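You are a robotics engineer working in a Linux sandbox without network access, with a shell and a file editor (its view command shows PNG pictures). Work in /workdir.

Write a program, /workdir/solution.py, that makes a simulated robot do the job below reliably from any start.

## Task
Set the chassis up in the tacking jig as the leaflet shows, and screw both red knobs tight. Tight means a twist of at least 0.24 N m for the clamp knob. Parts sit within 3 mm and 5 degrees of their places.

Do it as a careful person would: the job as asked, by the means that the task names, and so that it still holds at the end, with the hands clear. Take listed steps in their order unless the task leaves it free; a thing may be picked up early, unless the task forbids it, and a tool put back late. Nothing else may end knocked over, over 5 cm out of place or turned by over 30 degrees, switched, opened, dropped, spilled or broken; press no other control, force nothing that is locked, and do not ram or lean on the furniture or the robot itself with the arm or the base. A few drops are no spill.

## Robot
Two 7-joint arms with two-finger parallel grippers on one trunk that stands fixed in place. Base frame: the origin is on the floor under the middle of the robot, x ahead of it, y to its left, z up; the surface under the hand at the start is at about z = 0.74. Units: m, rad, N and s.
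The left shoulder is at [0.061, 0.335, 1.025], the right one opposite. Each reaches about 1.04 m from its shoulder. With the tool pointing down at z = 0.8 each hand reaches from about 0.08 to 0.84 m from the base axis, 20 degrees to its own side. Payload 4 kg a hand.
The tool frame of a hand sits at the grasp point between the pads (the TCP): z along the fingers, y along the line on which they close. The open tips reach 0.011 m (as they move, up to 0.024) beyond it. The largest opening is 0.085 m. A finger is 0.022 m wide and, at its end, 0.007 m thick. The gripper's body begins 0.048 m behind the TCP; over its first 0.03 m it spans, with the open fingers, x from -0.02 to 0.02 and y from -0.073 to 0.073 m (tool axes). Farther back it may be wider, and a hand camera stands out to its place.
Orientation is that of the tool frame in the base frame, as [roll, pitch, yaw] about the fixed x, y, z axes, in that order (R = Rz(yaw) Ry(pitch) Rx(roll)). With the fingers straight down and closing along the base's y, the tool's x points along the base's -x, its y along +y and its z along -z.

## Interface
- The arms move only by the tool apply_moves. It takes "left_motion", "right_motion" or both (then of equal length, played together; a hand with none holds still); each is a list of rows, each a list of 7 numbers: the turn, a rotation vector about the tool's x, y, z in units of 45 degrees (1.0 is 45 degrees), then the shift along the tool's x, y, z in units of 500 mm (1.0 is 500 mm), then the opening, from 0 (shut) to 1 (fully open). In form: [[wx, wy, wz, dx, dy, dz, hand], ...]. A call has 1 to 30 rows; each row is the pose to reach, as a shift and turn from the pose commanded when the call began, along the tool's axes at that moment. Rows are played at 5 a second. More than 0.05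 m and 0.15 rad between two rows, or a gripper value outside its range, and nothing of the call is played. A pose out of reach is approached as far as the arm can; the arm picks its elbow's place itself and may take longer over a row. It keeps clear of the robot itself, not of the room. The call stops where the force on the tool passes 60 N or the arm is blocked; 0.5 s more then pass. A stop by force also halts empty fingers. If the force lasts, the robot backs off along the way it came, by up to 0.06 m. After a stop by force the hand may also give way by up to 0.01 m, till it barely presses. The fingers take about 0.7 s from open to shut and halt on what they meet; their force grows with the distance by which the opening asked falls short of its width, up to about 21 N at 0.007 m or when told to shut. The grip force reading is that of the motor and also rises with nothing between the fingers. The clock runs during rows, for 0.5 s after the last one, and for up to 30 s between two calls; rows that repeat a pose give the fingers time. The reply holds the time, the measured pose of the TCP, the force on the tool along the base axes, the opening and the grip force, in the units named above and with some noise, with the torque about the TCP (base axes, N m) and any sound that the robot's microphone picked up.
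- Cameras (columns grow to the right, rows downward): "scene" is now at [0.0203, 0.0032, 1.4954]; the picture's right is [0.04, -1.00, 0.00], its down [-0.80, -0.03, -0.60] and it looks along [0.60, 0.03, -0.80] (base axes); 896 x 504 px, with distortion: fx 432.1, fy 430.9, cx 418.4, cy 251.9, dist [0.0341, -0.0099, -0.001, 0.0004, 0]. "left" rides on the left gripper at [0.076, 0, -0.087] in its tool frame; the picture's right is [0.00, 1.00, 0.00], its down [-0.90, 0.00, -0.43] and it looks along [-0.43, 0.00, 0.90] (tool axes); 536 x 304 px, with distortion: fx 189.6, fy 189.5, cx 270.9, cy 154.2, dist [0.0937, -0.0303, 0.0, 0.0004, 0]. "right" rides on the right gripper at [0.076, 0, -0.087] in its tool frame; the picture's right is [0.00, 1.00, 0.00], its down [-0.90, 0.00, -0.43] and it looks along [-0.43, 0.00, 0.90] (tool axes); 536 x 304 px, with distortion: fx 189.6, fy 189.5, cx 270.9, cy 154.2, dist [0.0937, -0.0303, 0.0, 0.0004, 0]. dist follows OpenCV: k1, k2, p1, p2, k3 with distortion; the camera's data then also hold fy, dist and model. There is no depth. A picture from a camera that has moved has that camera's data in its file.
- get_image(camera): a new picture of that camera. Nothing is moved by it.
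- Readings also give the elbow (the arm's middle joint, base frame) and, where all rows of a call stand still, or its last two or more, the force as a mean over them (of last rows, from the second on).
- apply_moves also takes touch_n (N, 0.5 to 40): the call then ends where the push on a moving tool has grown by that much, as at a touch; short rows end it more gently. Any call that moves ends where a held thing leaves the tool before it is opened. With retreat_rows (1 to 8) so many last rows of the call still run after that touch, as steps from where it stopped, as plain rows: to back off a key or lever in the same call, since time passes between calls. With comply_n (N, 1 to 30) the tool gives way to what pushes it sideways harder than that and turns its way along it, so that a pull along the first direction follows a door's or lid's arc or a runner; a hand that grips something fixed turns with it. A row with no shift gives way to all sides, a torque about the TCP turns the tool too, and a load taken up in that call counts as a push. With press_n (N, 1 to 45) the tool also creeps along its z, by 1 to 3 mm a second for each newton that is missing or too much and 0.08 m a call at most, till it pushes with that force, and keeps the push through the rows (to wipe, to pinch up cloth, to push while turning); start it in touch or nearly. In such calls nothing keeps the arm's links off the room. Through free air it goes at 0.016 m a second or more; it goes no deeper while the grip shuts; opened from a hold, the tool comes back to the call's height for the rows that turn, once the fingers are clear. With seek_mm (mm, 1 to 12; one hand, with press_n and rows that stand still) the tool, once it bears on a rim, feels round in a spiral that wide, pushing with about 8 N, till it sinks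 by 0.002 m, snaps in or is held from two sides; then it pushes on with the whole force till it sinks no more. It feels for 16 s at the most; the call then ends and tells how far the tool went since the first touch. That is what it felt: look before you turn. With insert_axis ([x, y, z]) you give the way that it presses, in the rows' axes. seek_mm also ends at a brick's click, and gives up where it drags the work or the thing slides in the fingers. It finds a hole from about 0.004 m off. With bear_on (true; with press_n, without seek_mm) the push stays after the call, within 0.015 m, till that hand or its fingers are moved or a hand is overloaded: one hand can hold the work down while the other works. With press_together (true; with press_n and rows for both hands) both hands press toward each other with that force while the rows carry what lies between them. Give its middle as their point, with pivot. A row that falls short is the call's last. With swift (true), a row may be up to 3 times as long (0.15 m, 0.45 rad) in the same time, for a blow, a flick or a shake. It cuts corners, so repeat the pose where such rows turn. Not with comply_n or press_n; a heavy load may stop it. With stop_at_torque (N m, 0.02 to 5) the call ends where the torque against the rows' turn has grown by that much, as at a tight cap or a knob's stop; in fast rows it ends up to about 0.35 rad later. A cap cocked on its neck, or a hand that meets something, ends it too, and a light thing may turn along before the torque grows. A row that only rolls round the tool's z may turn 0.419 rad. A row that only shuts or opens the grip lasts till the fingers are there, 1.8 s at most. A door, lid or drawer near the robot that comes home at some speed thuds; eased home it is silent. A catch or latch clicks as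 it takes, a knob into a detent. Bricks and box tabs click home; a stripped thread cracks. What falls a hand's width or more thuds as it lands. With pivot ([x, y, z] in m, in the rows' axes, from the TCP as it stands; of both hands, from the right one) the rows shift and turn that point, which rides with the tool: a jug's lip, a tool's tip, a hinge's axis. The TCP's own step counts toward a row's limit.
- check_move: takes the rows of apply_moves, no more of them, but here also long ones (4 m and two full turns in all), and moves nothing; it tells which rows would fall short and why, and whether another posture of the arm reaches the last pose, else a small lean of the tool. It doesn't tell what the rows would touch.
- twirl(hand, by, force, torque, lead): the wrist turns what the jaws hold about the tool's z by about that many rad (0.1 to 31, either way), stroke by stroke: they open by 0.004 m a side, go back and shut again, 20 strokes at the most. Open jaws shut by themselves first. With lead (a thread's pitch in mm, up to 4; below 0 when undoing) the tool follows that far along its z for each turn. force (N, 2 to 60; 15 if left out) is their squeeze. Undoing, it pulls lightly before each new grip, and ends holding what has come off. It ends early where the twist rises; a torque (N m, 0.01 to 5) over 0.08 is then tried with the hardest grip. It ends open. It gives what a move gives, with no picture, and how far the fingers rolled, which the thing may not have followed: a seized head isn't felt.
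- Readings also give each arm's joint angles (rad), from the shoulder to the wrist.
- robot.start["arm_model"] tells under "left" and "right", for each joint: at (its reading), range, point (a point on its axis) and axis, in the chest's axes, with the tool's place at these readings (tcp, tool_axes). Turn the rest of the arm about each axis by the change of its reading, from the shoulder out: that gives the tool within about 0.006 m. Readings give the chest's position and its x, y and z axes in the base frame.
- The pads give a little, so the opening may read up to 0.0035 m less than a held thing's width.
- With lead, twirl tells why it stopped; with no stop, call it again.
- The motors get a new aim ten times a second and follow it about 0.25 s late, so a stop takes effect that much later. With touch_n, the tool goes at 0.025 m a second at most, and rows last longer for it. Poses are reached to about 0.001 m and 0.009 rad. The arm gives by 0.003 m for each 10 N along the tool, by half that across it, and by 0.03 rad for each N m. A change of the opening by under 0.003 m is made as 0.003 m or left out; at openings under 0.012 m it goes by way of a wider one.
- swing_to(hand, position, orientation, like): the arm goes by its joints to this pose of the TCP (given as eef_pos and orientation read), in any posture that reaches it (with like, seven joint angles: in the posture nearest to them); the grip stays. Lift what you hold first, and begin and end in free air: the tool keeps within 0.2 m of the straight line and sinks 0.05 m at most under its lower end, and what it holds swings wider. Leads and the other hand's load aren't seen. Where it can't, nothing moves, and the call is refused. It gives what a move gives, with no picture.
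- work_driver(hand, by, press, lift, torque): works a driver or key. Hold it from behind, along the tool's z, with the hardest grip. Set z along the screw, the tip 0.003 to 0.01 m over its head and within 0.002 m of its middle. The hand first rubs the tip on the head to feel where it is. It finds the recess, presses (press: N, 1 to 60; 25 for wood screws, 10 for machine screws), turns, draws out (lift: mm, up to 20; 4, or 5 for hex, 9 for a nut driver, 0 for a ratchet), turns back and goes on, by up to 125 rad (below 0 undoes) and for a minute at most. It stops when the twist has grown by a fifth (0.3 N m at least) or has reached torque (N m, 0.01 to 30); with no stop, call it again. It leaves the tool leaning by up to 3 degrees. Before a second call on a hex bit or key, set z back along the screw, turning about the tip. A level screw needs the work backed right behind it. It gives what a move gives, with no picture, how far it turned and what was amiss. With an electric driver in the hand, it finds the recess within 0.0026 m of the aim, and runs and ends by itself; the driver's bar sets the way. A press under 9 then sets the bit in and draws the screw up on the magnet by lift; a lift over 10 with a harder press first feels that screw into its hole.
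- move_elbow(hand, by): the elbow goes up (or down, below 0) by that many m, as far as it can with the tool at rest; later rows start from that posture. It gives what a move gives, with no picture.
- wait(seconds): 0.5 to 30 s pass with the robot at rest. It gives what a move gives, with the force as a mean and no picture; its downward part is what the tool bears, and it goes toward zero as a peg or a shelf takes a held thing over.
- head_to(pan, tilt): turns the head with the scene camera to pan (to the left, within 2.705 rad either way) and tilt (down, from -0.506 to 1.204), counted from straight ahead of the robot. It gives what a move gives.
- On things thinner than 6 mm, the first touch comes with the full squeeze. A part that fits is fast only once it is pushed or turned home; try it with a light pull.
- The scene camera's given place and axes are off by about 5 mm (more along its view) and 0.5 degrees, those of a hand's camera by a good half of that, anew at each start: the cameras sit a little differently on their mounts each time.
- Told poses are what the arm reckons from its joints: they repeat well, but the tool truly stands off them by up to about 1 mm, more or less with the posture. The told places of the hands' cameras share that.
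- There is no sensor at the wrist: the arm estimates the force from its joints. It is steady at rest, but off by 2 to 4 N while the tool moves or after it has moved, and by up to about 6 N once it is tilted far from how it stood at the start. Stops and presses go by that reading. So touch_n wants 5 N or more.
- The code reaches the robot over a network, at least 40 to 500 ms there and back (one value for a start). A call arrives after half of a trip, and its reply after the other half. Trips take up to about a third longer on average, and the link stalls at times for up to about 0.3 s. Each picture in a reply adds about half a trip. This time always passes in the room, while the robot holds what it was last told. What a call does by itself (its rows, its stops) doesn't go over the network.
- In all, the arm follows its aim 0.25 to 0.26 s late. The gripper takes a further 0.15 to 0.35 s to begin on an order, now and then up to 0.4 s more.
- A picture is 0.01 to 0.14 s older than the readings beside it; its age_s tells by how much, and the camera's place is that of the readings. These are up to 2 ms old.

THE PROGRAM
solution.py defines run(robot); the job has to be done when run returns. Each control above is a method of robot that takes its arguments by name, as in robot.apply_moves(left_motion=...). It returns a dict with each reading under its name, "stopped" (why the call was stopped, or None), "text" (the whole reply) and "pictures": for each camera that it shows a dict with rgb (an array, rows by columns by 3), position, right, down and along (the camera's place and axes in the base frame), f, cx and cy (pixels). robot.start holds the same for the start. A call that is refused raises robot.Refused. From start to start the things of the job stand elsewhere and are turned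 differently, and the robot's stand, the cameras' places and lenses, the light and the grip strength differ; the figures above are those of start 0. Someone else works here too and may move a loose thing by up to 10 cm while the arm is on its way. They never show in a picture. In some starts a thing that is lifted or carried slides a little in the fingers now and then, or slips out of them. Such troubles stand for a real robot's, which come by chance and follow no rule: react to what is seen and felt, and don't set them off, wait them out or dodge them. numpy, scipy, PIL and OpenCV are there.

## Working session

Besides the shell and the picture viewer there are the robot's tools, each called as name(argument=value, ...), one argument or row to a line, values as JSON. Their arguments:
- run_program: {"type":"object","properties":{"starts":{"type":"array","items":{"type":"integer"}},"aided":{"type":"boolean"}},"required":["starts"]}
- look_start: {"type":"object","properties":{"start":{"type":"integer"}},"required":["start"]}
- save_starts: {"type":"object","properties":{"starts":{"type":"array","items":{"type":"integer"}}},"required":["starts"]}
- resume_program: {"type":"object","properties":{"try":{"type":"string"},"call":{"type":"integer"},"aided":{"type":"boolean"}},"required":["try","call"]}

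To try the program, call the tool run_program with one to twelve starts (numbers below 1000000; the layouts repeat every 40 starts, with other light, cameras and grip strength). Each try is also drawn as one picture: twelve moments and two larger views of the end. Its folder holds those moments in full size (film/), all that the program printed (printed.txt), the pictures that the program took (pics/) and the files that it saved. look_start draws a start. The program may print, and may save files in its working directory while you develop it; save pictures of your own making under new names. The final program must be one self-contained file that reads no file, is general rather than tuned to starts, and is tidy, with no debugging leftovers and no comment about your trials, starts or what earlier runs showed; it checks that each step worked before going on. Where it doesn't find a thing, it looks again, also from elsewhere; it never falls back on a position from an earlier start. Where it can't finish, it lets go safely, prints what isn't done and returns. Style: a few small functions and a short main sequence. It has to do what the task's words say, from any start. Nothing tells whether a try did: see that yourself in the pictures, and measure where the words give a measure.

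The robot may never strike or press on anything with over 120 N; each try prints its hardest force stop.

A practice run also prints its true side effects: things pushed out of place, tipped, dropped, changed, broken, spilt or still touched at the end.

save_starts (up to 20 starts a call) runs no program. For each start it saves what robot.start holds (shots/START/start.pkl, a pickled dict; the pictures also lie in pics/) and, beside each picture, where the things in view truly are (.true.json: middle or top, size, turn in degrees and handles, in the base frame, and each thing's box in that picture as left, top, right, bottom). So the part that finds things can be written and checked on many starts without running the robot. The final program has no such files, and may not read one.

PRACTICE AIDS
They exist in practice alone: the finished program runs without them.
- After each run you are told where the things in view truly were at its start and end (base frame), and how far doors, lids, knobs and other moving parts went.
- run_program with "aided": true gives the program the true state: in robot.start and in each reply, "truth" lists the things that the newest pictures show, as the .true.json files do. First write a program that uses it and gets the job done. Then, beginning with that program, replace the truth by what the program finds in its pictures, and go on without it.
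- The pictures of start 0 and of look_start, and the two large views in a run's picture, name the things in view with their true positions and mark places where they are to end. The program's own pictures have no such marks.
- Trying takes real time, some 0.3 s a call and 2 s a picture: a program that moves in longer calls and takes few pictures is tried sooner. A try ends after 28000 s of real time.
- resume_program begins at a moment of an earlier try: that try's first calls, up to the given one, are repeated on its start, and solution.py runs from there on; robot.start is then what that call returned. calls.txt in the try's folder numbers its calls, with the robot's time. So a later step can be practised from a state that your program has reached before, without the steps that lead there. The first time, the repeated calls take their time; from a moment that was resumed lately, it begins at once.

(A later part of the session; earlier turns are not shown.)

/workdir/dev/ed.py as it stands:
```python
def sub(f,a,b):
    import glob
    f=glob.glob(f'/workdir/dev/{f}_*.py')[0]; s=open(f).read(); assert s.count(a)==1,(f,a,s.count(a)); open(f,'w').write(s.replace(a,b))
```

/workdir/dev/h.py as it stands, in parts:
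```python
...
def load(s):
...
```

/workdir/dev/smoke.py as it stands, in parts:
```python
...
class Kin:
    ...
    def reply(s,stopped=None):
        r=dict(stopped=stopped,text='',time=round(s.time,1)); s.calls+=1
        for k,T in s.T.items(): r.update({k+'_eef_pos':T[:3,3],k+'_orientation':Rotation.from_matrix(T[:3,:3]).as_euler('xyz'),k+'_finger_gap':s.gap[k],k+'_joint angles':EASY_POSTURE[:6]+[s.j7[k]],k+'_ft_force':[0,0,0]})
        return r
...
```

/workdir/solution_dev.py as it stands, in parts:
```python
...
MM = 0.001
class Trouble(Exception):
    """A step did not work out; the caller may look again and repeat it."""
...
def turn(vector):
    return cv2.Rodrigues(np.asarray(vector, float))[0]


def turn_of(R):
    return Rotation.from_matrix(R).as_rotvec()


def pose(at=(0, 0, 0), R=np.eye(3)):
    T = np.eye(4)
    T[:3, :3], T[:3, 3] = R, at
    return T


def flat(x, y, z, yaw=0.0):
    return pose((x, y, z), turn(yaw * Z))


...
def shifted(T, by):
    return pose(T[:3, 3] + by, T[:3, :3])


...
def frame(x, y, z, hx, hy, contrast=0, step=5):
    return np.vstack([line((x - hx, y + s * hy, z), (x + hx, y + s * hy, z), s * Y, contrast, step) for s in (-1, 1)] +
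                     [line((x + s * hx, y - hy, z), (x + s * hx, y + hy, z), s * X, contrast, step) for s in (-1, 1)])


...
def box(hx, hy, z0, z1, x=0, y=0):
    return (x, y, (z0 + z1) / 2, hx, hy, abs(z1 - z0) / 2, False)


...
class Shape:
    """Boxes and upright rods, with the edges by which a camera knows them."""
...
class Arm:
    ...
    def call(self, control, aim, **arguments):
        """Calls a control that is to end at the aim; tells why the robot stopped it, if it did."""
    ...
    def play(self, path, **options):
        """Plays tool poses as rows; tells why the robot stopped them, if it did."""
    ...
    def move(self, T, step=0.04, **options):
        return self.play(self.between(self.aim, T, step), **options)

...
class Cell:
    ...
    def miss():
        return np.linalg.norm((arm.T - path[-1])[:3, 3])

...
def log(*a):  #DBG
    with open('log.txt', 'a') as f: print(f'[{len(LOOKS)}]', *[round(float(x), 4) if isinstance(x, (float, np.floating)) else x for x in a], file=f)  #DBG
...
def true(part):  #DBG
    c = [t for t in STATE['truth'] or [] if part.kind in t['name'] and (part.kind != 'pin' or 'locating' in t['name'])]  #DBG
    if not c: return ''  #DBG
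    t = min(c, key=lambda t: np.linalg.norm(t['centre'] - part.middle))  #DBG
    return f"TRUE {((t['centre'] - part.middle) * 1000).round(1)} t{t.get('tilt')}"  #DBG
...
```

```bash
cd /workdir/dev; cat smoke.py ed.py lg.sh lk.py dbg.py h.py t5.py t4b.py; ls /workdir /workdir/tries 2>/dev/null | head -80
```

```text
# kinematic stand-in: control flow and routes only, vision is stubbed
from lk import *
import h
LOG=[]
h.log=lambda *a:LOG.append(a); h.keep=lambda *a:None; h.end_log=lambda c:None
def start_log(cell): STATE['cell']=cell
h.start_log=start_log
class Kin:
    class Refused(Exception): pass
    def __init__(s,st):
        s.start=FakeRobot(st).start; s.time=0; s.calls=0; s.arm={k:Arm(s,k) for k in ('left','right')}; s.T={k:a.T.copy() for k,a in s.arm.items()}; s.gap=dict(left=.085,right=.085); s.j7={k:a.joints[6] for k,a in s.arm.items()}; s.worst=1
    def reply(s,stopped=None):
        r=dict(stopped=stopped,text='',time=round(s.time,1)); s.calls+=1
        for k,T in s.T.items(): r.update({k+'_eef_pos':T[:3,3],k+'_orientation':Rotation.from_matrix(T[:3,:3]).as_euler('xyz'),k+'_finger_gap':s.gap[k],k+'_joint angles':EASY_POSTURE[:6]+[s.j7[k]],k+'_ft_force':[0,0,0]})
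        return r
    def apply_moves(s,left_motion=None,right_motion=None,**o):
        k='left' if left_motion else 'right'; rows=np.array(left_motion or right_motion); assert len(rows)<=30; T0=last=s.T[k]; a=s.arm[k]
        for r in rows:
            T=T0@pose(r[3:6]*.5,turn(r[:3]*45*DEG))
            if np.linalg.norm((T-last)[:3,3])>0.05 or np.linalg.norm(turn_of(T[:3,:3].T@last[:3,:3]))>0.15: raise s.Refused('row too long')
            last=T; s.j7[k]+=wrap(-a.sign*a.posture(T)[2]-s.j7[k]); s.worst=min(s.worst,a.elbow_lead(T))
            if abs(s.j7[k])>3.05: print('   j7 limit',k,T[:3,3])
        s.T[k]=shifted(last,-Z*0.008*('seek_mm' in o)); s.gap[k]=rows[-1,6]*WIDE if rows[-1,6]>0 else STATE['width']; s.time+=0.2*len(rows)+0.7
        return s.reply()
    def swing_to(s,hand,position,orientation,like): s.T[hand]=pose(position,tool_axes(0)); s.j7[hand]=0.35; return s.reply()
    def twirl(s,hand,**o): return s.reply('the twist at the wrist rose to the torque asked for')
    def get_image(s,camera):
        p=dict(s.start['pictures'][camera])
        if camera!='scene': C=s.T[camera]@inverse(s.arm[camera].tool_from_camera); p.update(position=C[:3,3],right=C[:3,0],down=C[:3,1],along=C[:3,2])
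        return {'pictures':{camera:p}}
take0=h.take
def take(cell,part,plan): STATE['width']=GRIPS[part.kind][0]*MM; take0(cell,part,plan)
h.take=take
h.fit_pose=lambda kind,T,*a,**k:(T,0.9)
h.recognise=lambda kind,spot,*a:(0.9,min(STATE['cell'].loose(kind),key=lambda p:np.linalg.norm(p.middle[:2]-spot)).T)
for a in sys.argv[1:]:
    things=[Thing(k,T) for k,T in (pickle.load(open(f'/tmp/things{a}.pkl','rb')))]
    h.search_bench=lambda *a:(1,things[0].T); h.calibrate=lambda v,T:(T,1)
    def find_missing(cell,views): cell.things=things
    h.find_missing=find_missing; LOG.clear(); r=Kin(int(a)%40); t0=time.time(); print(a,end=' '); h.run(r)
    print('   sim',round(r.time),'calls',r.calls,'lead',round(r.worst,3),'cpu',round(time.time()-t0),'stops',sum(l[0]=='PLAN' and 'stop' in [x for x in l if isinstance(x,str)] for l in LOG),flush=True)
    for l in LOG:
        if l[0]=='CRASH': print(l[1])
def sub(f,a,b):
    import glob
    f=glob.glob(f'/workdir/dev/{f}_*.py')[0]; s=open(f).read(); assert s.count(a)==1,(f,a,s.count(a)); open(f,'w').write(s.replace(a,b))
#!/bin/sh
# lg.sh run pattern [before] [after]
grep -v -e ' jig ' -e ' large ' -e ' plate ' /workdir/runs/$1/log.txt | sed -e 's/  */ /g' -e 's/\[ /[/g' -e 's/-0\. /0 /g' -e 's/-0\.\]/0]/g' -e 's/\b0\. /0 /g' -e 's/\b0\.\]/0]/g' -e 's/stopped in row . (.* hand): it sank and bears.*/SANK/' | grep -E -B${3:-0} -A${4:-0} "$2" | cut -c1-${W:-260}
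from h import *
def looks(run):
    L,K,jig=pickle.load(open(glob.glob(f'/workdir/runs/{run}/looks.pkl')[0],'rb'))
    V=[]
    for l in L:
        t=l['told']; v=View(dict(right=t[:3,0],down=t[:3,1],along=t[:3,2],position=t[:3,3],f=l['focal'][0],fy=l['focal'][1],cx=l['centre'][0],cy=l['centre'][1],dist=l['dist'],rgb=l['rgb']),l['mount'],l['tool'],l['gap']); v.info=l; V.append(v)
    return V,K,jig
def things_of(v):
    o=[]
    for k,T,p in v.info['things']:
        t=Thing(k,T); t.placed=p; o.append(t)
    return o
def crop(v,P,size=420,margin=14,dots=True):
    u=v.project(P); c=(u.min(0)+u.max(0))/2; h=max((u.max(0)-u.min(0)).max()/2+margin,20); s=size/(2*h)
    M=np.array([[s,0,size/2-s*c[0]],[0,s,size/2-s*c[1]]]); im=cv2.warpAffine(v.rgb.astype(np.uint8),M,(size,size),flags=cv2.INTER_CUBIC)
    if dots:
        for p in u@M[:,:2].T+M[:,2]: cv2.circle(im,(int(p[0]*16),int(p[1]*16)),14,(255,0,255),-1,cv2.LINE_AA,4)
    return im
def grid(ims,n,path):
    h=max(i.shape[0] for i in ims); w=max(i.shape[1] for i in ims); rows=(len(ims)+n-1)//n
    o=np.zeros((rows*h,n*w,3),np.uint8)
    for k,i in enumerate(ims): o[k//n*h:k//n*h+i.shape[0],k%n*w:k%n*w+i.shape[1]]=i
    cv2.imwrite(path,o[...,::-1])
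def label(im,t):
    im=np.ascontiguousarray(im); cv2.putText(im,t,(4,16),0,0.5,(0,0,0),3); cv2.putText(im,t,(4,16),0,0.5,(255,255,0),1); return im
def cell_at(run,i):
    V,K,jig=looks(run); s=int(run.split('start')[1])
    cell=Cell(FakeRobot(0,s%40) if False else FakeRobot(s%40)); cell.jig=jig; cell.things=things_of(V[i-1]); return cell,V
if __name__=='__main__':
    # lk.py run kept|raw idx...   (indices as in the log, 1-based)
    V,K,jig=looks(sys.argv[1]); ids=[int(a) for a in sys.argv[3:]]; ims=[]
    if sys.argv[2]=='raw':
        ims=[label(cv2.resize(V[i-1].rgb.astype(np.uint8),None,fx=1.4,fy=1.4,interpolation=cv2.INTER_CUBIC),str(i)) for i in ids]; grid(ims,2,'/workdir/v/a.png')
    else:
        for i,kind,T,tag in K:
            if i+1 in ids: ims.append(label(crop(V[i],apply(T,visible_edges(kind,T,V[i])[:,:3]),380),f'{i+1} {kind} {tag}'))
        grid(ims,4,'/workdir/v/a.png')
from lk import *
def why(cell,part,target,opening=None):
    others=cell.besides(part); kind=part.kind; width=GRIPS[kind][0]*MM; poses,costs=grips(kind); opening=opening or max(width+.006,.012)
    for arm in cell.arms:
        ok=[]
        for T in (part.T,target):
            room=Room(others,Thing(kind,T)); tools=T@symmetries(kind)@poses[:,None]
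            st=reach_costs(arm,tools,room,width,45*DEG,0.025); f=np.isfinite(st); r=np.zeros_like(f)
            idx=np.argwhere(f); tl=tools[f]
            r[f]=np.concatenate([np.isfinite(room.cost(tl[k:k+200],width,opening)) for k in range(0,len(tl),200)]) if len(tl) else []
            ok.append((f.any(1),r.any(1)))
        both=ok[0][1]&ok[1][1]
        print(arm.side,len(poses),'reach',ok[0][0].sum(),ok[1][0].sum(),'room',ok[0][1].sum(),ok[1][1].sum(),'both',both.sum(), 'rank',(costs<costs[both].min()).sum() if both.any() else None)
def cell_of(a):
    if 'start' in a: return cell_at(a,27)[0]
    cell=Cell(FakeRobot(int(a))); cell.things=[Thing(k,T) for k,T in pickle.load(open(f'/tmp/things{a}.pkl','rb'))]; cell.jig=cell.things[0].T; return cell
def upto(cell,kind):
    for k,goal,e in open_seats(cell):
        if k==kind: return goal
        p=cell.loose(k)[0]; p.T=goal; p.placed=True
def plot(cell,path='/workdir/v/a.png'):
    h=height_map(cell.things); im=cv2.applyColorMap(np.clip((h-TABLE)*2500+40*(h>TABLE+.001),0,255).astype(np.uint8),cv2.COLORMAP_TURBO)[::-1,::-1]
    return np.ascontiguousarray(im[...,::-1])
import pickle,json,time,sys,glob,os
sys.path.insert(0,'/workdir/dev')
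from show import sheet
exec(compile(''.join(open(f).read() for f in sorted(glob.glob('/workdir/dev/p[0-9]_*.py'))),'/workdir/solution_dev.py','exec'))
open('/workdir/solution_dev.py','w').write(''.join(open(f).read() for f in sorted(glob.glob('/workdir/dev/p[0-9]_*.py'))))
np.set_printoptions(precision=3,suppress=True,linewidth=170)
NAMES={'chassis channel':'channel','spine plate':'spine','vented end wall':'wall','arched divider':'divider','copper backing bar':'bar','locating pin':'pin','weld boss':'boss','heel post':'post','clamp strap':'strap','thick washer':'washer','clamp knob':'knob'}
STARTS=[0,5,7,9,10,15,18,22,24,25,26,38,39]
def load(s):
    f=[f for f in sorted(glob.glob(f'/workdir/runs/01[0-2]_start{s}/shots.pkl'))][-1]
    S=pickle.load(open(f,'rb')); mounts={k:np.zeros(6) for k in ('left','right','scene')}
    V=[]; truth=[]
    for p in S:
        v=View(p,mounts[p['side']],p['T'],p['gap']); v.side=p['side']; v.tag=p['tag']; V.append(v)
        for t in p['truth'] or []:
            k=NAMES.get(t['name'],t['name'])
            if not any(u['kind']==k and np.allclose(u['centre'],t['centre'],atol=0.004) for u in truth): truth.append(dict(t,kind=k))
    return V,truth
def overlay(v,P,scale=4,margin=10,size=None):
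    u=v.project(P); lo=np.maximum(u.min(0)-margin,0).astype(int); hi=np.minimum(u.max(0)+margin,v.size).astype(int)
    if size: scale=size/max(hi-lo)
    im=cv2.resize(v.rgb[lo[1]:hi[1],lo[0]:hi[0]].astype(np.uint8),None,fx=scale,fy=scale,interpolation=cv2.INTER_CUBIC)
    for p in (u-lo+.5)*scale-.5: cv2.circle(im,(int(p[0]*16),int(p[1]*16)),14,(255,0,255),-1,cv2.LINE_AA,4)
    return im
def loadcal(s):
    V,truth=load(s); out,m=pickle.load(open(f'/tmp/cal{s}.pkl','rb'))
    for v in V: v.mount[:]=m[v.side]
    return V,truth,out
def rect(v,o,ex,ey,w,h,res=0.001,step=0.05):
    a=np.arange(-w/2,w/2,res); b=np.arange(-h/2,h/2,res); A,B=np.meshgrid(a,b)
    im=sample(v.rgb,v.project(np.array(o)+A[...,None]*ex+B[...,None]*ey)).astype(np.uint8)
    for k in range(-20,21):
        x=int(round((k*step+w/2)/res)); y=int(round((k*step+h/2)/res)); c=(255,0,0) if k==0 else (0,255,255)
        if 0<=x<im.shape[1]: im[::5,x]=c
        if 0<=y<im.shape[0]: im[y,::5]=c
    return im
class FakeRobot:
    def __init__(s,st): s.start=pickle.load(open(f'/workdir/shots/{st}/start.pkl','rb'))
from lk import *
# dry run of the choosing logic
def log(*a): pass
def transfer(cell,part,plan,target,entry=None):
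    sw=np.linalg.norm(turn_of(plan.start[:3,:3].T@part.T[:3,:3]))/DEG
    if VERB or not entry or plan.cost>2.2 or sw>1: print(f'  {part.kind} {plan.arm.side} cost {plan.cost:.2f} lean {np.arcsin(plan.pick[2,0])/DEG:.0f} {np.arcsin(plan.place[2,0])/DEG:.0f} swing {sw:.0f} from {part.middle} to {target[:3,3]} tilt {tilt_of(target)/DEG:.0f}', 'SEAT' if entry else 'stop',f'{time.time()-STATE["t"]:.1f}s')
    STATE['t']=time.time(); part.T=target; part.placed=bool(entry)
def pull_rack(cell):
    rack, spine = (next((thing for thing in cell.things if thing.kind == kind), None) for kind in ('rack', 'spine'))
    if cell.rack_pulled: return
    arm, T = nearer_arm(cell, spine.middle), pose(spine.middle + 0.03 * Z, tool_axes(0))
    beyond = (arm.drawn_in(T) - T)[:3, 3]; by = unit(beyond) * min(np.linalg.norm(beyond) - 0.005, 0.038)
    if np.linalg.norm(beyond)>0.02:
        print('  pull',by); cell.rack_pulled=True
        for t in [rack]+cell.loose(*PLATES): t.T=shifted(t.T,by)
import h
h.transfer=transfer; h.pull_rack=pull_rack; h.log=log
VERB=os.environ.get('V')
for a in sys.argv[1:]:
    if 'start' in a: cell,V=cell_at(a,27)
    else:
        cell=Cell(FakeRobot(int(a))); cell.things=[Thing(k,T) for k,T in pickle.load(open(f'/tmp/things{a}.pkl','rb'))]; cell.jig=cell.things[0].T
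    print(a,len(cell.things)); STATE['t']=t0=time.time()
    try: assemble(cell)
    except Trouble as e: print('  TROUBLE',e,open_seats(cell)[0][0],[p.middle for p in cell.loose(open_seats(cell)[0][0])])
    print(f'  {time.time()-t0:.0f}s')
from lk import *
import h
h.log=lambda *a:None
for s in [int(a) for a in sys.argv[1:]]:
    V,truth,out=loadcal(s); cell=Cell(FakeRobot(s)); cell.jig=pickle.load(open(f'/tmp/things{s}.pkl','rb'))[0][1]; cell.things=[Thing('jig',cell.jig)]
    h.sweep=lambda cell:[v for v in V if v.tag=='survey']
    h.close_views=lambda cell,arm,p,R,d=0:[v for v in V if v.tag in('survey','cal')]
    t0=time.time(); survey(cell); pickle.dump([(t.kind,t.T) for t in cell.things],open(f'/tmp/things{s}.pkl','wb'))
    print(s,len(cell.things),round(time.time()-t0),[f"{t['kind']} {t['centre']}" for t in truth if t['kind'] in GRIPS and min([np.linalg.norm(u.middle-t['centre']) for u in cell.things if u.kind==t['kind']]+[1])>0.005],flush=True)
/workdir:
dev
pics
runs
shots
solution.py
solution_dev.py
start0
v
```

```bash
cd /workdir; ls runs | tr '\n' ' '; ls /tmp/*.pkl | tr '\n' ' '; nproc; free -g
```

```text
003_start0 004_start0 005_start0 006_start0 007_start0 008_start8 009_start5 010_start5 011_start0 011_start10 011_start15 011_start18 011_start22 011_start24 011_start25 011_start26 011_start38 011_start39 011_start7 011_start9 012_start1 012_start2 012_start3 012_start4 013_start0 013_start1 013_start2 013_start3 013_start4 013_start8 016_start0 016_start10 016_start2 016_start5 016_start7 016_start9 017_start0 /tmp/big0.pkl /tmp/big10.pkl /tmp/big15.pkl /tmp/big18.pkl /tmp/big22.pkl /tmp/big24.pkl /tmp/big25.pkl /tmp/big26.pkl /tmp/big38.pkl /tmp/big39.pkl /tmp/big5.pkl /tmp/big7.pkl /tmp/big9.pkl /tmp/cal0.pkl /tmp/cal10.pkl /tmp/cal15.pkl /tmp/cal18.pkl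 /tmp/cal22.pkl /tmp/cal24.pkl /tmp/cal25.pkl /tmp/cal26.pkl /tmp/cal38.pkl /tmp/cal39.pkl /tmp/cal5.pkl /tmp/cal7.pkl /tmp/cal9.pkl /tmp/things0.pkl /tmp/things10.pkl /tmp/things15.pkl /tmp/things18.pkl /tmp/things22.pkl /tmp/things24.pkl /tmp/things25.pkl /tmp/things26.pkl /tmp/things38.pkl /tmp/things39.pkl /tmp/things5.pkl /tmp/things7.pkl /tmp/things9.pkl 2
               total        used        free      shared  buff/cache   available
Mem:               3           0           3           0           0           3
Swap:              0           0           0
```

View /workdir/start0/pics/000_scene.png

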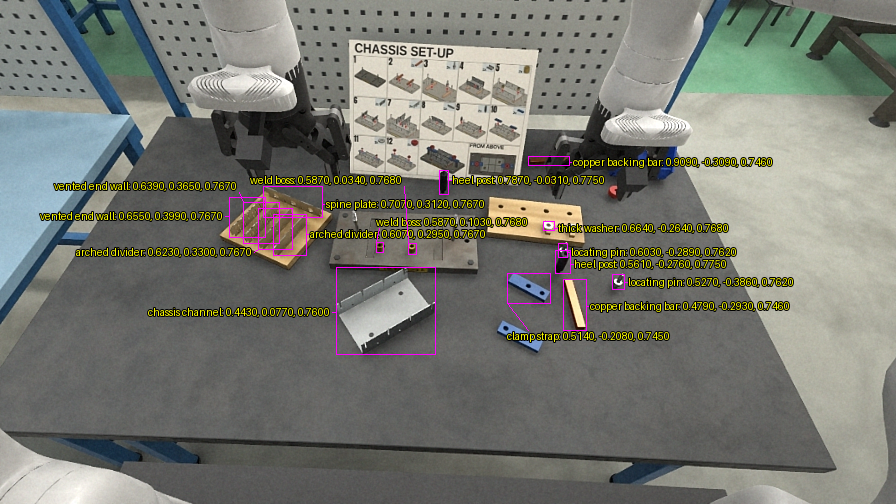

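```bash
cd /workdir/dev; for r in 013_start0 013_start1 013_start2 013_start3 013_start4 013_start8 016_start0 016_start2 016_start5 016_start7 016_start9 016_start10; do echo "== $r $(grep -c PLAN ../runs/$r/log.txt) carries"; W=200 ./lg.sh $r 'slipped' 4 0; done 2>&1 | head -70
```

```text
== 013_start0 3 carries
== 013_start1 23 carries
== 013_start2 7 carries
== 013_start3 23 carries
[28] again bar 0.87 [-0.02 -0.23 0.21] tilt 0 2 TRUE [0.7 -0.3 0.4] t0
[28] PLAN bar left 1.38 lean [-7.5 -7.5] head 17 0 [27.22 0 30.93] swing 0 from [0.45 -0.08 0.75] to [0.62 0.12 0.76] seat 161.4
[28] down [0.48 -0.43 -0.13] None
[28] gap 0.0159 [0.1 0.6 0.3]
[28] TROUBLE the bar slipped out of the fingers
== 013_start4 21 carries
== 013_start8 17 carries
== 016_start0 17 carries
== 016_start2 6 carries
[28] again bar 0.82 [-0.43 -0.36 -0.83] tilt 0 2 TRUE [0.5 1.2 0.1] t0
[28] PLAN bar right 1.38 lean [22.5 22.5] head 61 -45 [-5.43 0 28.27] swing 0 from [0.79 0 0.75] to [0.38 -0.07 0.74] stop 165.8
[28] down [0.1 -0.1 -0.03] None
[28] gap 0.0159 [-0.2 1.9 0.6]
[28] TROUBLE the bar slipped out of the fingers 101.4 179.3
--
[79] again pin 0.69 [0.33 -0.57 0.1 ] tilt 0 2 TRUE [0.3 0.2 0.1] t0
[79] PLAN pin left 0.34 lean [0 0] head -45 -90 [0 0 39.15] swing 0 from [0.54 -0.15 0.76] to [0.65 0.05 0.75] seat 522.4
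[79] down [-0.19 0.23 -1.07] None
[79] gap 0.0159 [0.5 0 1.6]
[79] TROUBLE the pin slipped out of the fingers 536.8 430.3
== 016_start5 23 carries
== 016_start7 13 carries
[47] again bar 0.89 [-0.26 5.23 -1.59] tilt 0 2 TRUE [0.3 -1.2 1.6] t0
[47] PLAN bar right 1.36 lean [-7.5 -7.5] head 90 0 [27.22 0 30.93] swing 0 from [0.47 0.01 0.74] to [0.62 -0.12 0.76] seat 302.6
[47] down [-0.4 0.55 -0.05] None
[47] gap 0.016 [0.6 -0.1 -0.6]
[47] TROUBLE the bar slipped out of the fingers 102.3 319.5
== 016_start9 23 carries
[188] again washer 0.6 [-0.05 -0.34 -0.09] tilt 0 2 TRUE [-75.1 493.3 51.9] t0
[188] PLAN washer right 0.01 lean [0 0] head 0 30 [0 0 22.88] swing 0 from [0.7 -0.29 0.77] to [0.62 0 0.82] seat 1170.8
[188] down [0.13 -0.04 -0.18] None
[188] gap 0.0228 [2.1 -0.1 -0.5]
[188] TROUBLE the washer slipped out of the fingers 1097.0 1183.3
== 016_start10 14 carries
```

```bash
cd /workdir/dev; W=230 ./lg.sh 016_start9 'lower|seek|draw|PLAN' | head -70
```

```text
[60] PLAN boss left 0.1 lean [0 0] head -15 -30 [0 0 26.15] swing 0 from [0.65 0.15 0.77] to [0.47 0.03 0.74] stop 303.2
--
[61] lower [0.14 -0.15 -3.14] [0.08 -0.16 0.11] [-0.3 1.1 0.6] False
--
[63] PLAN bar left 1.33 lean [7.5 7.5] head -13 0 [27.22 0 30.93] swing 0 from [0.43 -0.03 0.75] to [0.62 0.17 0.76] seat 326.4
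--
[65] lower [0.42 -0.14 3.44] [0 -0.06 -0.08] [-0.8 0.4 -0.1] True
[65] seek [-1.66 2.14 -1.68] [0.2 0 0.2] SANK
[65] draw [-2.24 2.33 -1.2 ] [5.9 -0.7 -4.2] False
--
[69] PLAN bar right 1.44 lean [7.5 7.5] head -74 0 [27.22 0 30.93] swing 0 from [0.6 -0.26 0.75] to [0.62 0.03 0.76] seat 380.3
--
[71] lower [0.71 -0.36 4.13] [-0.17 -0.11 -0.19] [1.2 0.2 -1. ] True
[71] seek [-2.81 0.82 -0.42] [2.8 -0.4 0.3] SANK
[71] draw [-2.83 0.73 0.13] [9.8 1.4 -2.4] False
--
[77] PLAN pin left 3.7 lean [-30. 60.] head -180 45 [-21.34 0 23.82] swing 0 from [0.49 0.11 0.75] to [0.5 -0.05 0.74] stop 453.1
--
[78] lower [-0.36 -1.12 -2.47] [-0.09 -0.11 0.28] [-1.4 1.4 -0.8] False
--
[80] PLAN pin left 0.35 lean [0 0] head -45 -90 [0 0 39.15] swing 0 from [0.5 -0.05 0.76] to [0.6 0.15 0.75] seat 485.0
--
[82] lower [0.15 0.26 10.2 ] [-0.32 -0.05 0.03] [-0.7 0.4 0.8] True
[82] seek [0.52 2.87 -1.6 ] [-0.1 -1.2 0.7] SANK
--
[86] PLAN pin left 0.34 lean [0 0] head -60 -90 [0 0 39.15] swing 0 from [0.31 -0.16 0.76] to [0.64 0.05 0.75] seat 521.0
--
[88] lower [0.37 0.32 9.23] [-0.23 -0.15 0.16] [-0.7 0.9 1.4] True
[88] seek [0.27 3.42 -2.64] [-0.2 0 0.5] SANK
--
[92] PLAN channel right 0.08 lean [0 0] head 47 90 [0 49. 39.52] swing 0 from [0.37 0.11 0.76] to [0.62 0.1 0.77] seat 565.8
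--
[94] lower [0.34 0.08 0.71] [0.17 -0.07 -0.02] [0.8 0.1 -0.5] False
--
[98] PLAN boss left 0.11 lean [0 0] head -30 15 [0 0 26.15] swing 0 from [0.48 0.03 0.75] to [0.6 0.15 0.77] seat 608.7
--
[100] lower [-0.96 0.99 -3.01] [0.22 0.34 -0.09] [-2.9 4.5 3.4] False
--
[104] PLAN boss right 9.98 lean [-45. 45.] head 95 -15 [-21.43 0 23.93] swing 0 from [0.54 -0.33 0.75] to [0.64 0.05 0.77] seat 646.5
--
[106] lower [-0.19 0.62 -1.94] [0.21 -0.11 -0.08] [1.6 0 -0.3] False
--
[110] PLAN wall left 0.6 lean [-4. -4.] head -33 0 [25.71 0 43.46] swing 0 from [0.67 0.46 0.77] to [0.62 0.17 0.77] seat 689.8
--
[112] lower [0.71 0.98 7.24] [0.09 0.03 -0.12] [-0.6 0.9 1.2] True
[112] seek [2.02 1.28 5.44] [-4.1 -0.3 0.2] SANK
--
[114] lower [0.47 -0.28 24.09] [-0.32 -0.12 0.21] [0 -1. 0.7] True
[114] seek [-1.32 1.38 -4.98] [-0.2 0.8 1.7] SANK
--
[118] PLAN wall left 0.6 lean [-4. -4.] head -34 0 [25.71 0 43.46] swing 0 from [0.69 0.5 0.77] to [0.62 0.03 0.77] seat 751.7
--
[120] lower [-0.15 0.27 -0.49] [-0.18 -0.01 0.11] [-0.8 0.6 3. ] False
--
[124] PLAN divider left 0.08 lean [0 0] head -34 0 [0 0 37.52] swing 0 from [0.63 0.4 0.77] to [0.62 0.12 0.77] seat 786.3
--
[126] lower [0.55 1.14 17.96] [-0.14 0.02 0 ] [-1.5 1.6 1.2] True
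[126] seek [-0.06 1.87 -0.14] [-0.9 -0.9 1.2] SANK
--
[130] PLAN divider left 0.08 lean [0 0] head -34 0 [0 0 37.52] swing 0 from [0.65 0.43 0.77] to [0.62 0.08 0.77] seat 821.1
--
[132] lower [0.87 1.3 18.39] [0.25 -0.41 -0.06] [-0.7 2.7 -0.3] True
[132] seek [1.97 2.02 1.19] [-1.3 -0.3 1.5] SANK
--
[136] PLAN spine left 0.14 lean [0 0] head 56 -90 [0 0 37.52] swing 0 from [0.73 0.4 0.77] to [0.62 0.1 0.77] seat 867.6
--
[138] lower [-0.05 0.09 17.83] [-0.26 -0.11 -0.28] [0.7 -0.1 1. ] True
[138] seek [-0.78 1. -0.47] [0 0.8 0.3] SANK
--
[142] PLAN post left 0.26 lean [7.5 7.5] head -15 -60 [-3.1 0.83 59.38] swing 0 from [0.78 0.15 0.77] to [0.62 0.23 0.75] seat 910.2
```

```bash
cd /workdir/runs; for r in 016_start*; do echo $r $(grep ' plate ' $r/log.txt | sed 's/.* plate //' | tr '\n' ' '); grep -E 'again (wall|divider|spine)' $r/log.txt | awk '{printf "%s %s; ", $3, $4}'; echo; done
```

```text
016_start0 wall [0.98, 0.94] divider [0.97, 0.91] spine [0.81] wall [0.93, 0.87] divider [0.98, 0.97] spine [0.81] wall [0.22, 0.2] divider [0.98, 0.9] spine [0.78] wall [0.35, 0.34] divider [0.97, 0.96] spine [0.94] wall [0.32, 0.22] divider [0.98, 0.94] spine [0.77] wall [0.3, 0.27] divider [0.96, 0.91] spine [0.81] wall [0.3, 0.27] divider [0.93, 0.92] spine [0.76] wall [0.41, 0.27] divider [0.98, 0.96] spine [0.9] wall [0.27, 0.2] divider [0.97, 0.92] spine [0.75] wall [0.34, 0.32] divider [0.97, 0.92] spine [0.94]
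wall 1.0; wall 0.57; wall 0.81; wall 0.62; wall 0.64; wall 1.0; wall 0.4; 
016_start10 wall [0.93, 0.86] divider [0.95, 0.92] spine [0.87] wall [0.94, 0.26] divider [0.96, 0.89] spine [0.69] wall [0.93, 0.44] divider [0.96, 0.95] spine [0.73] wall [0.78, 0.29] divider [0.93, 0.89] spine [0.96] wall [0.93, 0.28] divider [0.98, 0.84] spine [0.94] wall [0.41, 0.35] divider [0.95, 0.89] spine [0.78] wall [0.28, 0.24] divider [0.9, 0.84] spine [0.95] wall [0.32, 0.3] divider [0.98, 0.91] spine [0.94] wall [0.46, 0.35] divider [0.98, 0.94] spine [0.76] wall [0.28, 0.25] divider [0.93, 0.9] spine [0.95] wall [0.37, 0.33] divider [0.97, 0.89] spine [0.96]
wall 1.0; wall 0.36; wall 1.0; wall 0.45; wall 0.39; wall 0.43; 
016_start2 wall [0.98, 0.97] divider [0.97, 0.89] spine [0.81] wall [0.95, 0.94] divider [0.97, 0.96] spine [0.71] wall [0.94, 0.77] divider [0.93, 0.8] spine [0.78] wall [0.97, 0.97] divider [0.96, 0.93] spine [0.74] wall [0.96, 0.86] divider [0.98, 0.96] spine [0.78] wall [0.95, 0.92] divider [0.95, 0.94] spine [0.7] wall [0.97, 0.95] divider [0.97, 0.88] spine [0.78] wall [0.96, 0.88] divider [0.97, 0.95] spine [0.75]

016_start5 wall [0.81, 0.62] divider [0.62, 0.61] spine [0.57] wall [0.82, 0.68] divider [0.65, 0.64] spine [0.78] wall [0.62, 0.56] divider [0.62, 0.58] spine [0.68] wall [0.81, 0.65] divider [0.64, 0.62] spine [0.63] wall [0.25, 0.03] divider [0.4, 0.35] spine [0.64] wall [0.32, 0.25] divider [0.35, 0.03] spine [0.51] wall [0.35, 0.25] divider [0.44, 0.43] spine [0.67] wall [0.26, 0.02] divider [0.45, 0.35] spine [0.61]
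wall 0.92; wall 0.83; divider 0.8; divider 0.75; spine 0.92; spine 0.75; spine 0.78; spine 0.78; spine 0.75; 
016_start7 wall [0.92, 0.77] divider [0.94, 0.93] spine [0.75] wall [0.95, 0.93] divider [0.93, 0.88] spine [0.75] wall [0.89, 0.83] divider [0.91, 0.89] spine [0.81] wall [0.92, 0.76] divider [0.95, 0.94] spine [0.88] wall [0.98, 0.93] divider [0.97, 0.88] spine [0.75] wall [0.94, 0.84] divider [0.96, 0.87] spine [0.79]

016_start9 wall [0.84, 0.67] divider [0.88, 0.81] spine [0.86] wall [0.97, 0.85] divider [0.93, 0.81] spine [0.72] wall [0.22, 0.22] divider [0.2, 0.18] spine [0.39] wall [0.17, 0.15] divider [0.43, 0.18] spine [0.18] wall [0.21, 0.18] divider [0.25, 0.22] spine [0.29] wall [0.22, 0.21] divider [0.21, 0.2] spine [0.17]
wall 0.94; wall 1.0; divider 0.8; divider 1.0; spine 0.99; 
```

```bash
cd /workdir/dev; cat > /tmp/e1.py <<'EOF'
from ed import sub
# ---- arm
sub('p3', '''    def call(self, control, aim, **arguments):
        """Calls a control that is to end at the aim; tells why the robot stopped it, if it did."""''',
'''    def call(self, control, aim=None, **arguments):
        """Calls a control that is to end at the aim, if it has one; tells why the robot stopped it, if it did."""''')
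sub('p3', '''        shift, twist = self.T[:3, 3] - aim[:3, 3], turn_of(self.T[:3, :3] @ aim[:3, :3].T)
        # The arm ends a little off its aim anyway; only a clear miss means that the commanded pose has changed.
        self.aim = pose(self.T[:3, 3] - shift * (abs(shift) < 0.7 * MM), turn(-twist * (abs(twist) < 0.007)) @ self.T[:3, :3])
        return reply['stopped']
''', '''        arrived = aim is not None and not reply['stopped'] and abs(self.T - aim)[:3, 3].max() < 4 * MM
        self.aim = aim.copy() if arrived else self.T
        return reply['stopped']
''')
sub('p3', '''            stopped = self.call('apply_moves', poses[-1], **{f'{self.side}_motion': rows.tolist()}, **options)
            if self.load and self.gap < MM:
                kind, self.load = self.load.kind, None
                raise Trouble(f'the {kind} slipped out of the fingers')
''', '''            aim = None if 'press_n' in options else poses[-1]
            stopped = self.call('apply_moves', aim, **{f'{self.side}_motion': rows.tolist()}, **options)
            if self.load and self.gap < MM:
                part, self.load = self.load, None
                part.T = self.T @ self.hold
                raise Trouble(f'the {part.kind} slipped out of the fingers')
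''')
sub('p3', '''        self.call('swing_to', self.home, hand''', '''        self.call('swing_to', hand''')
sub('p0', '''def yaw_of(T):''', '''def turned(T, vector, about):
    return pose(about, turn(vector)) @ pose(-about) @ T


def halfway(A, B):
    return pose((A + B)[:3, 3] / 2, turn(turn_of(B[:3, :3] @ A[:3, :3].T) / 2) @ A[:3, :3])


def yaw_of(T):''')
sub('p6', '''    stopped = arm.play(path + path[-1:] * 2)
    if not stopped and miss() > 0.002:
        log('redrive', arm.side, (arm.T - path[-1])[:3, 3] * 1000, arm.joints)  #DBG
        stopped = arm.move(path[-1], 0.01)
''', '''    stopped = arm.play(path + path[-1:] * 2)
    if not stopped and miss() > 0.002:
        log('redrive', arm.side, (arm.T - path[-1])[:3, 3] * 1000, arm.joints)  #DBG
        arm.aim = arm.T
        stopped = arm.move(path[-1], 0.01)
    arm.aim = halfway(arm.aim, arm.T)  # rows count from the commanded pose, which the readings tell only roughly
''')
sub('p7', '''cell.jig = flat(*(found[0] + found[1])[:3, 3] / 2, yaw_of(found[0] + found[1]))''', '''cell.jig = halfway(*found)''')
sub('p5', '''yield flat(*pivot, yaw) @ pose(-pivot) @ part.T, (''', '''yield turned(part.T, yaw * Z, pivot), (''')
sub('p2', '''        return pose(middle + axes @ x[:3], turn(axes @ x[3:])) @ pose(-middle) @ T''', '''        return shifted(turned(T, axes @ x[3:], middle), axes @ x[:3])''')
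sub('p1', '''    'rack': Shape([box(84, 92, 0, 16)], [frame(0, 0, 16, 84, 92, 1, 8)]),''', '''    'rack': Shape([box(84, 92, 0, 18)], [frame(0, 0, 18, 84, 92, 1, 8)]),''')
EOF
PYTHONPATH=. python /tmp/e1.py; python - <<'EOF'
import pickle,glob
# truth for the rack top
import json
for f in glob.glob('/workdir/shots/0/**/*.true.json',recursive=True)[:1]+glob.glob('/workdir/shots/3/**/*.true.json',recursive=True)[:1]:
    d=json.load(open(f)); 
    for t in (d['things'] if isinstance(d,dict) else d): print({k:v for k,v in t.items() if k!='box'})
    print()
EOF
```

```text
{'name': 'chassis channel', 'centre': [0.443, 0.077, 0.76], 'size': [0.16, 0.1, 0.04], 'yaw': -54.0, 'tilt': 0, 'foot_top_z': [0.74, 0.78]}
{'name': 'spine plate', 'centre': [0.707, 0.312, 0.767], 'size': [0.156, 0.002, 0.038], 'yaw': -115.0, 'tilt': 0, 'foot_top_z': [0.748, 0.786]}
{'name': 'vented end wall', 'centre': [0.655, 0.399, 0.767], 'size': [0.108, 0.002, 0.038], 'yaw': -25.0, 'tilt': 0, 'foot_top_z': [0.748, 0.786]}
{'name': 'arched divider', 'centre': [0.623, 0.33, 0.767], 'size': [0.108, 0.002, 0.038], 'yaw': -25.0, 'tilt': 0, 'foot_top_z': [0.748, 0.786]}
{'name': 'arched divider', 'centre': [0.607, 0.295, 0.767], 'size': [0.108, 0.002, 0.038], 'yaw': -25.0, 'tilt': 0, 'foot_top_z': [0.748, 0.786]}
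{'name': 'vented end wall', 'centre': [0.639, 0.365, 0.767], 'size': [0.108, 0.002, 0.038], 'yaw': -25.0, 'tilt': 0, 'foot_top_z': [0.748, 0.786]}
{'name': 'copper backing bar', 'centre': [0.479, -0.293, 0.746], 'size': [0.016, 0.11, 0.012], 'yaw': 93.0, 'tilt': 0, 'foot_top_z': [0.74, 0.752]}
{'name': 'locating pin', 'centre': [0.603, -0.289, 0.762], 'size': [0.016, 0.016, 0.044], 'yaw': 177.0, 'tilt': 0, 'foot_top_z': [0.74, 0.784]}
{'name': 'weld boss', 'centre': [0.587, 0.103, 0.768], 'size': [0.016, 0.016, 0.016], 'yaw': -177.0, 'tilt': 0, 'foot_top_z': [0.76, 0.776]}
{'name': 'heel post', 'centre': [0.561, -0.276, 0.775], 'size': [0.018, 0.018, 0.069], 'yaw': 84.0, 'tilt': 0, 'foot_top_z': [0.74, 0.809]}
{'name': 'clamp strap', 'centre': [0.514, -0.208, 0.745], 'size': [0.082, 0.025, 0.01], 'yaw': -122.0, 'tilt': 0, 'foot_top_z': [0.74, 0.75]}
{'name': 'thick washer', 'centre': [0.664, -0.264, 0.768], 'size': [0.023, 0.023, 0.004], 'yaw': -96.0, 'tilt': 0, 'foot_top_z': [0.766, 0.77]}
{'name': 'copper backing bar', 'centre': [0.909, -0.309, 0.746], 'size': [0.016, 0.11, 0.012], 'yaw': -176.0, 'tilt': 0, 'foot_top_z': [0.74, 0.752]}
{'name': 'locating pin', 'centre': [0.527, -0.386, 0.762], 'size': [0.016, 0.016, 0.044], 'yaw': -28.0, 'tilt': 0, 'foot_top_z': [0.74, 0.784]}
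{'name': 'weld boss', 'centre': [0.587, 0.034, 0.768], 'size': [0.016, 0.016, 0.016], 'yaw': -148.0, 'tilt': 0, 'foot_top_z': [0.76, 0.776]}
{'name': 'heel post', 'centre': [0.787, -0.031, 0.775], 'size': [0.018, 0.018, 0.069], 'yaw': -7.0, 'tilt': 0, 'foot_top_z': [0.74, 0.809]}

{'name': 'chassis channel', 'centre': [0.535, 0.374, 0.76], 'size': [0.16, 0.1, 0.04], 'yaw': -137.0, 'tilt': 0, 'foot_top_z': [0.74, 0.78]}
{'name': 'spine plate', 'centre': [0.804, 0.378, 0.767], 'size': [0.156, 0.002, 0.038], 'yaw': -84.0, 'tilt': 0, 'foot_top_z': [0.748, 0.786]}
{'name': 'vented end wall', 'centre': [0.715, 0.426, 0.767], 'size': [0.108, 0.002, 0.038], 'yaw': 6.0, 'tilt': 0, 'foot_top_z': [0.748, 0.786]}
{'name': 'arched divider', 'centre': [0.723, 0.351, 0.767], 'size': [0.108, 0.002, 0.038], 'yaw': 6.0, 'tilt': 0, 'foot_top_z': [0.748, 0.786]}
{'name': 'arched divider', 'centre': [0.727, 0.313, 0.767], 'size': [0.108, 0.002, 0.038], 'yaw': 6.0, 'tilt': 0, 'foot_top_z': [0.748, 0.786]}
{'name': 'vented end wall', 'centre': [0.719, 0.388, 0.767], 'size': [0.108, 0.002, 0.038], 'yaw': 6.0, 'tilt': 0, 'foot_top_z': [0.748, 0.786]}
{'name': 'copper backing bar', 'centre': [0.447, -0.083, 0.746], 'size': [0.016, 0.11, 0.012], 'yaw': -73.0, 'tilt': 0, 'foot_top_z': [0.74, 0.752]}
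{'name': 'locating pin', 'centre': [0.54, -0.418, 0.762], 'size': [0.016, 0.016, 0.044], 'yaw': 151.0, 'tilt': 0, 'foot_top_z': [0.74, 0.784]}
{'name': 'weld boss', 'centre': [0.706, -0.403, 0.748], 'size': [0.016, 0.016, 0.016], 'yaw': 137.0, 'tilt': 0, 'foot_top_z': [0.74, 0.756]}
{'name': 'heel post', 'centre': [0.731, -0.027, 0.775], 'size': [0.018, 0.018, 0.069], 'yaw': -37.0, 'tilt': 0, 'foot_top_z': [0.74, 0.809]}
{'name': 'clamp strap', 'centre': [0.357, -0.352, 0.745], 'size': [0.082, 0.025, 0.01], 'yaw': -74.0, 'tilt': 0, 'foot_top_z': [0.74, 0.75]}
{'name': 'thick washer', 'centre': [0.67, -0.274, 0.768], 'size': [0.023, 0.023, 0.004], 'yaw': -86.0, 'tilt': 0, 'foot_top_z': [0.766, 0.77]}
{'name': 'copper backing bar', 'centre': [0.573, -0.274, 0.746], 'size': [0.016, 0.11, 0.012], 'yaw': 139.0, 'tilt': 0, 'foot_top_z': [0.74, 0.752]}
{'name': 'locating pin', 'centre': [0.409, -0.228, 0.762], 'size': [0.016, 0.016, 0.044], 'yaw': -46.0, 'tilt': 0, 'foot_top_z': [0.74, 0.784]}
{'name': 'weld boss', 'centre': [0.515, -0.204, 0.748], 'size': [0.016, 0.016, 0.016], 'yaw': 98.0, 'tilt': 0, 'foot_top_z': [0.74, 0.756]}
{'name': 'heel post', 'centre': [0.77, -0.183, 0.775], 'size': [0.018, 0.018, 0.069], 'yaw': -16.0, 'tilt': 0, 'foot_top_z': [0.74, 0.809]}
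```

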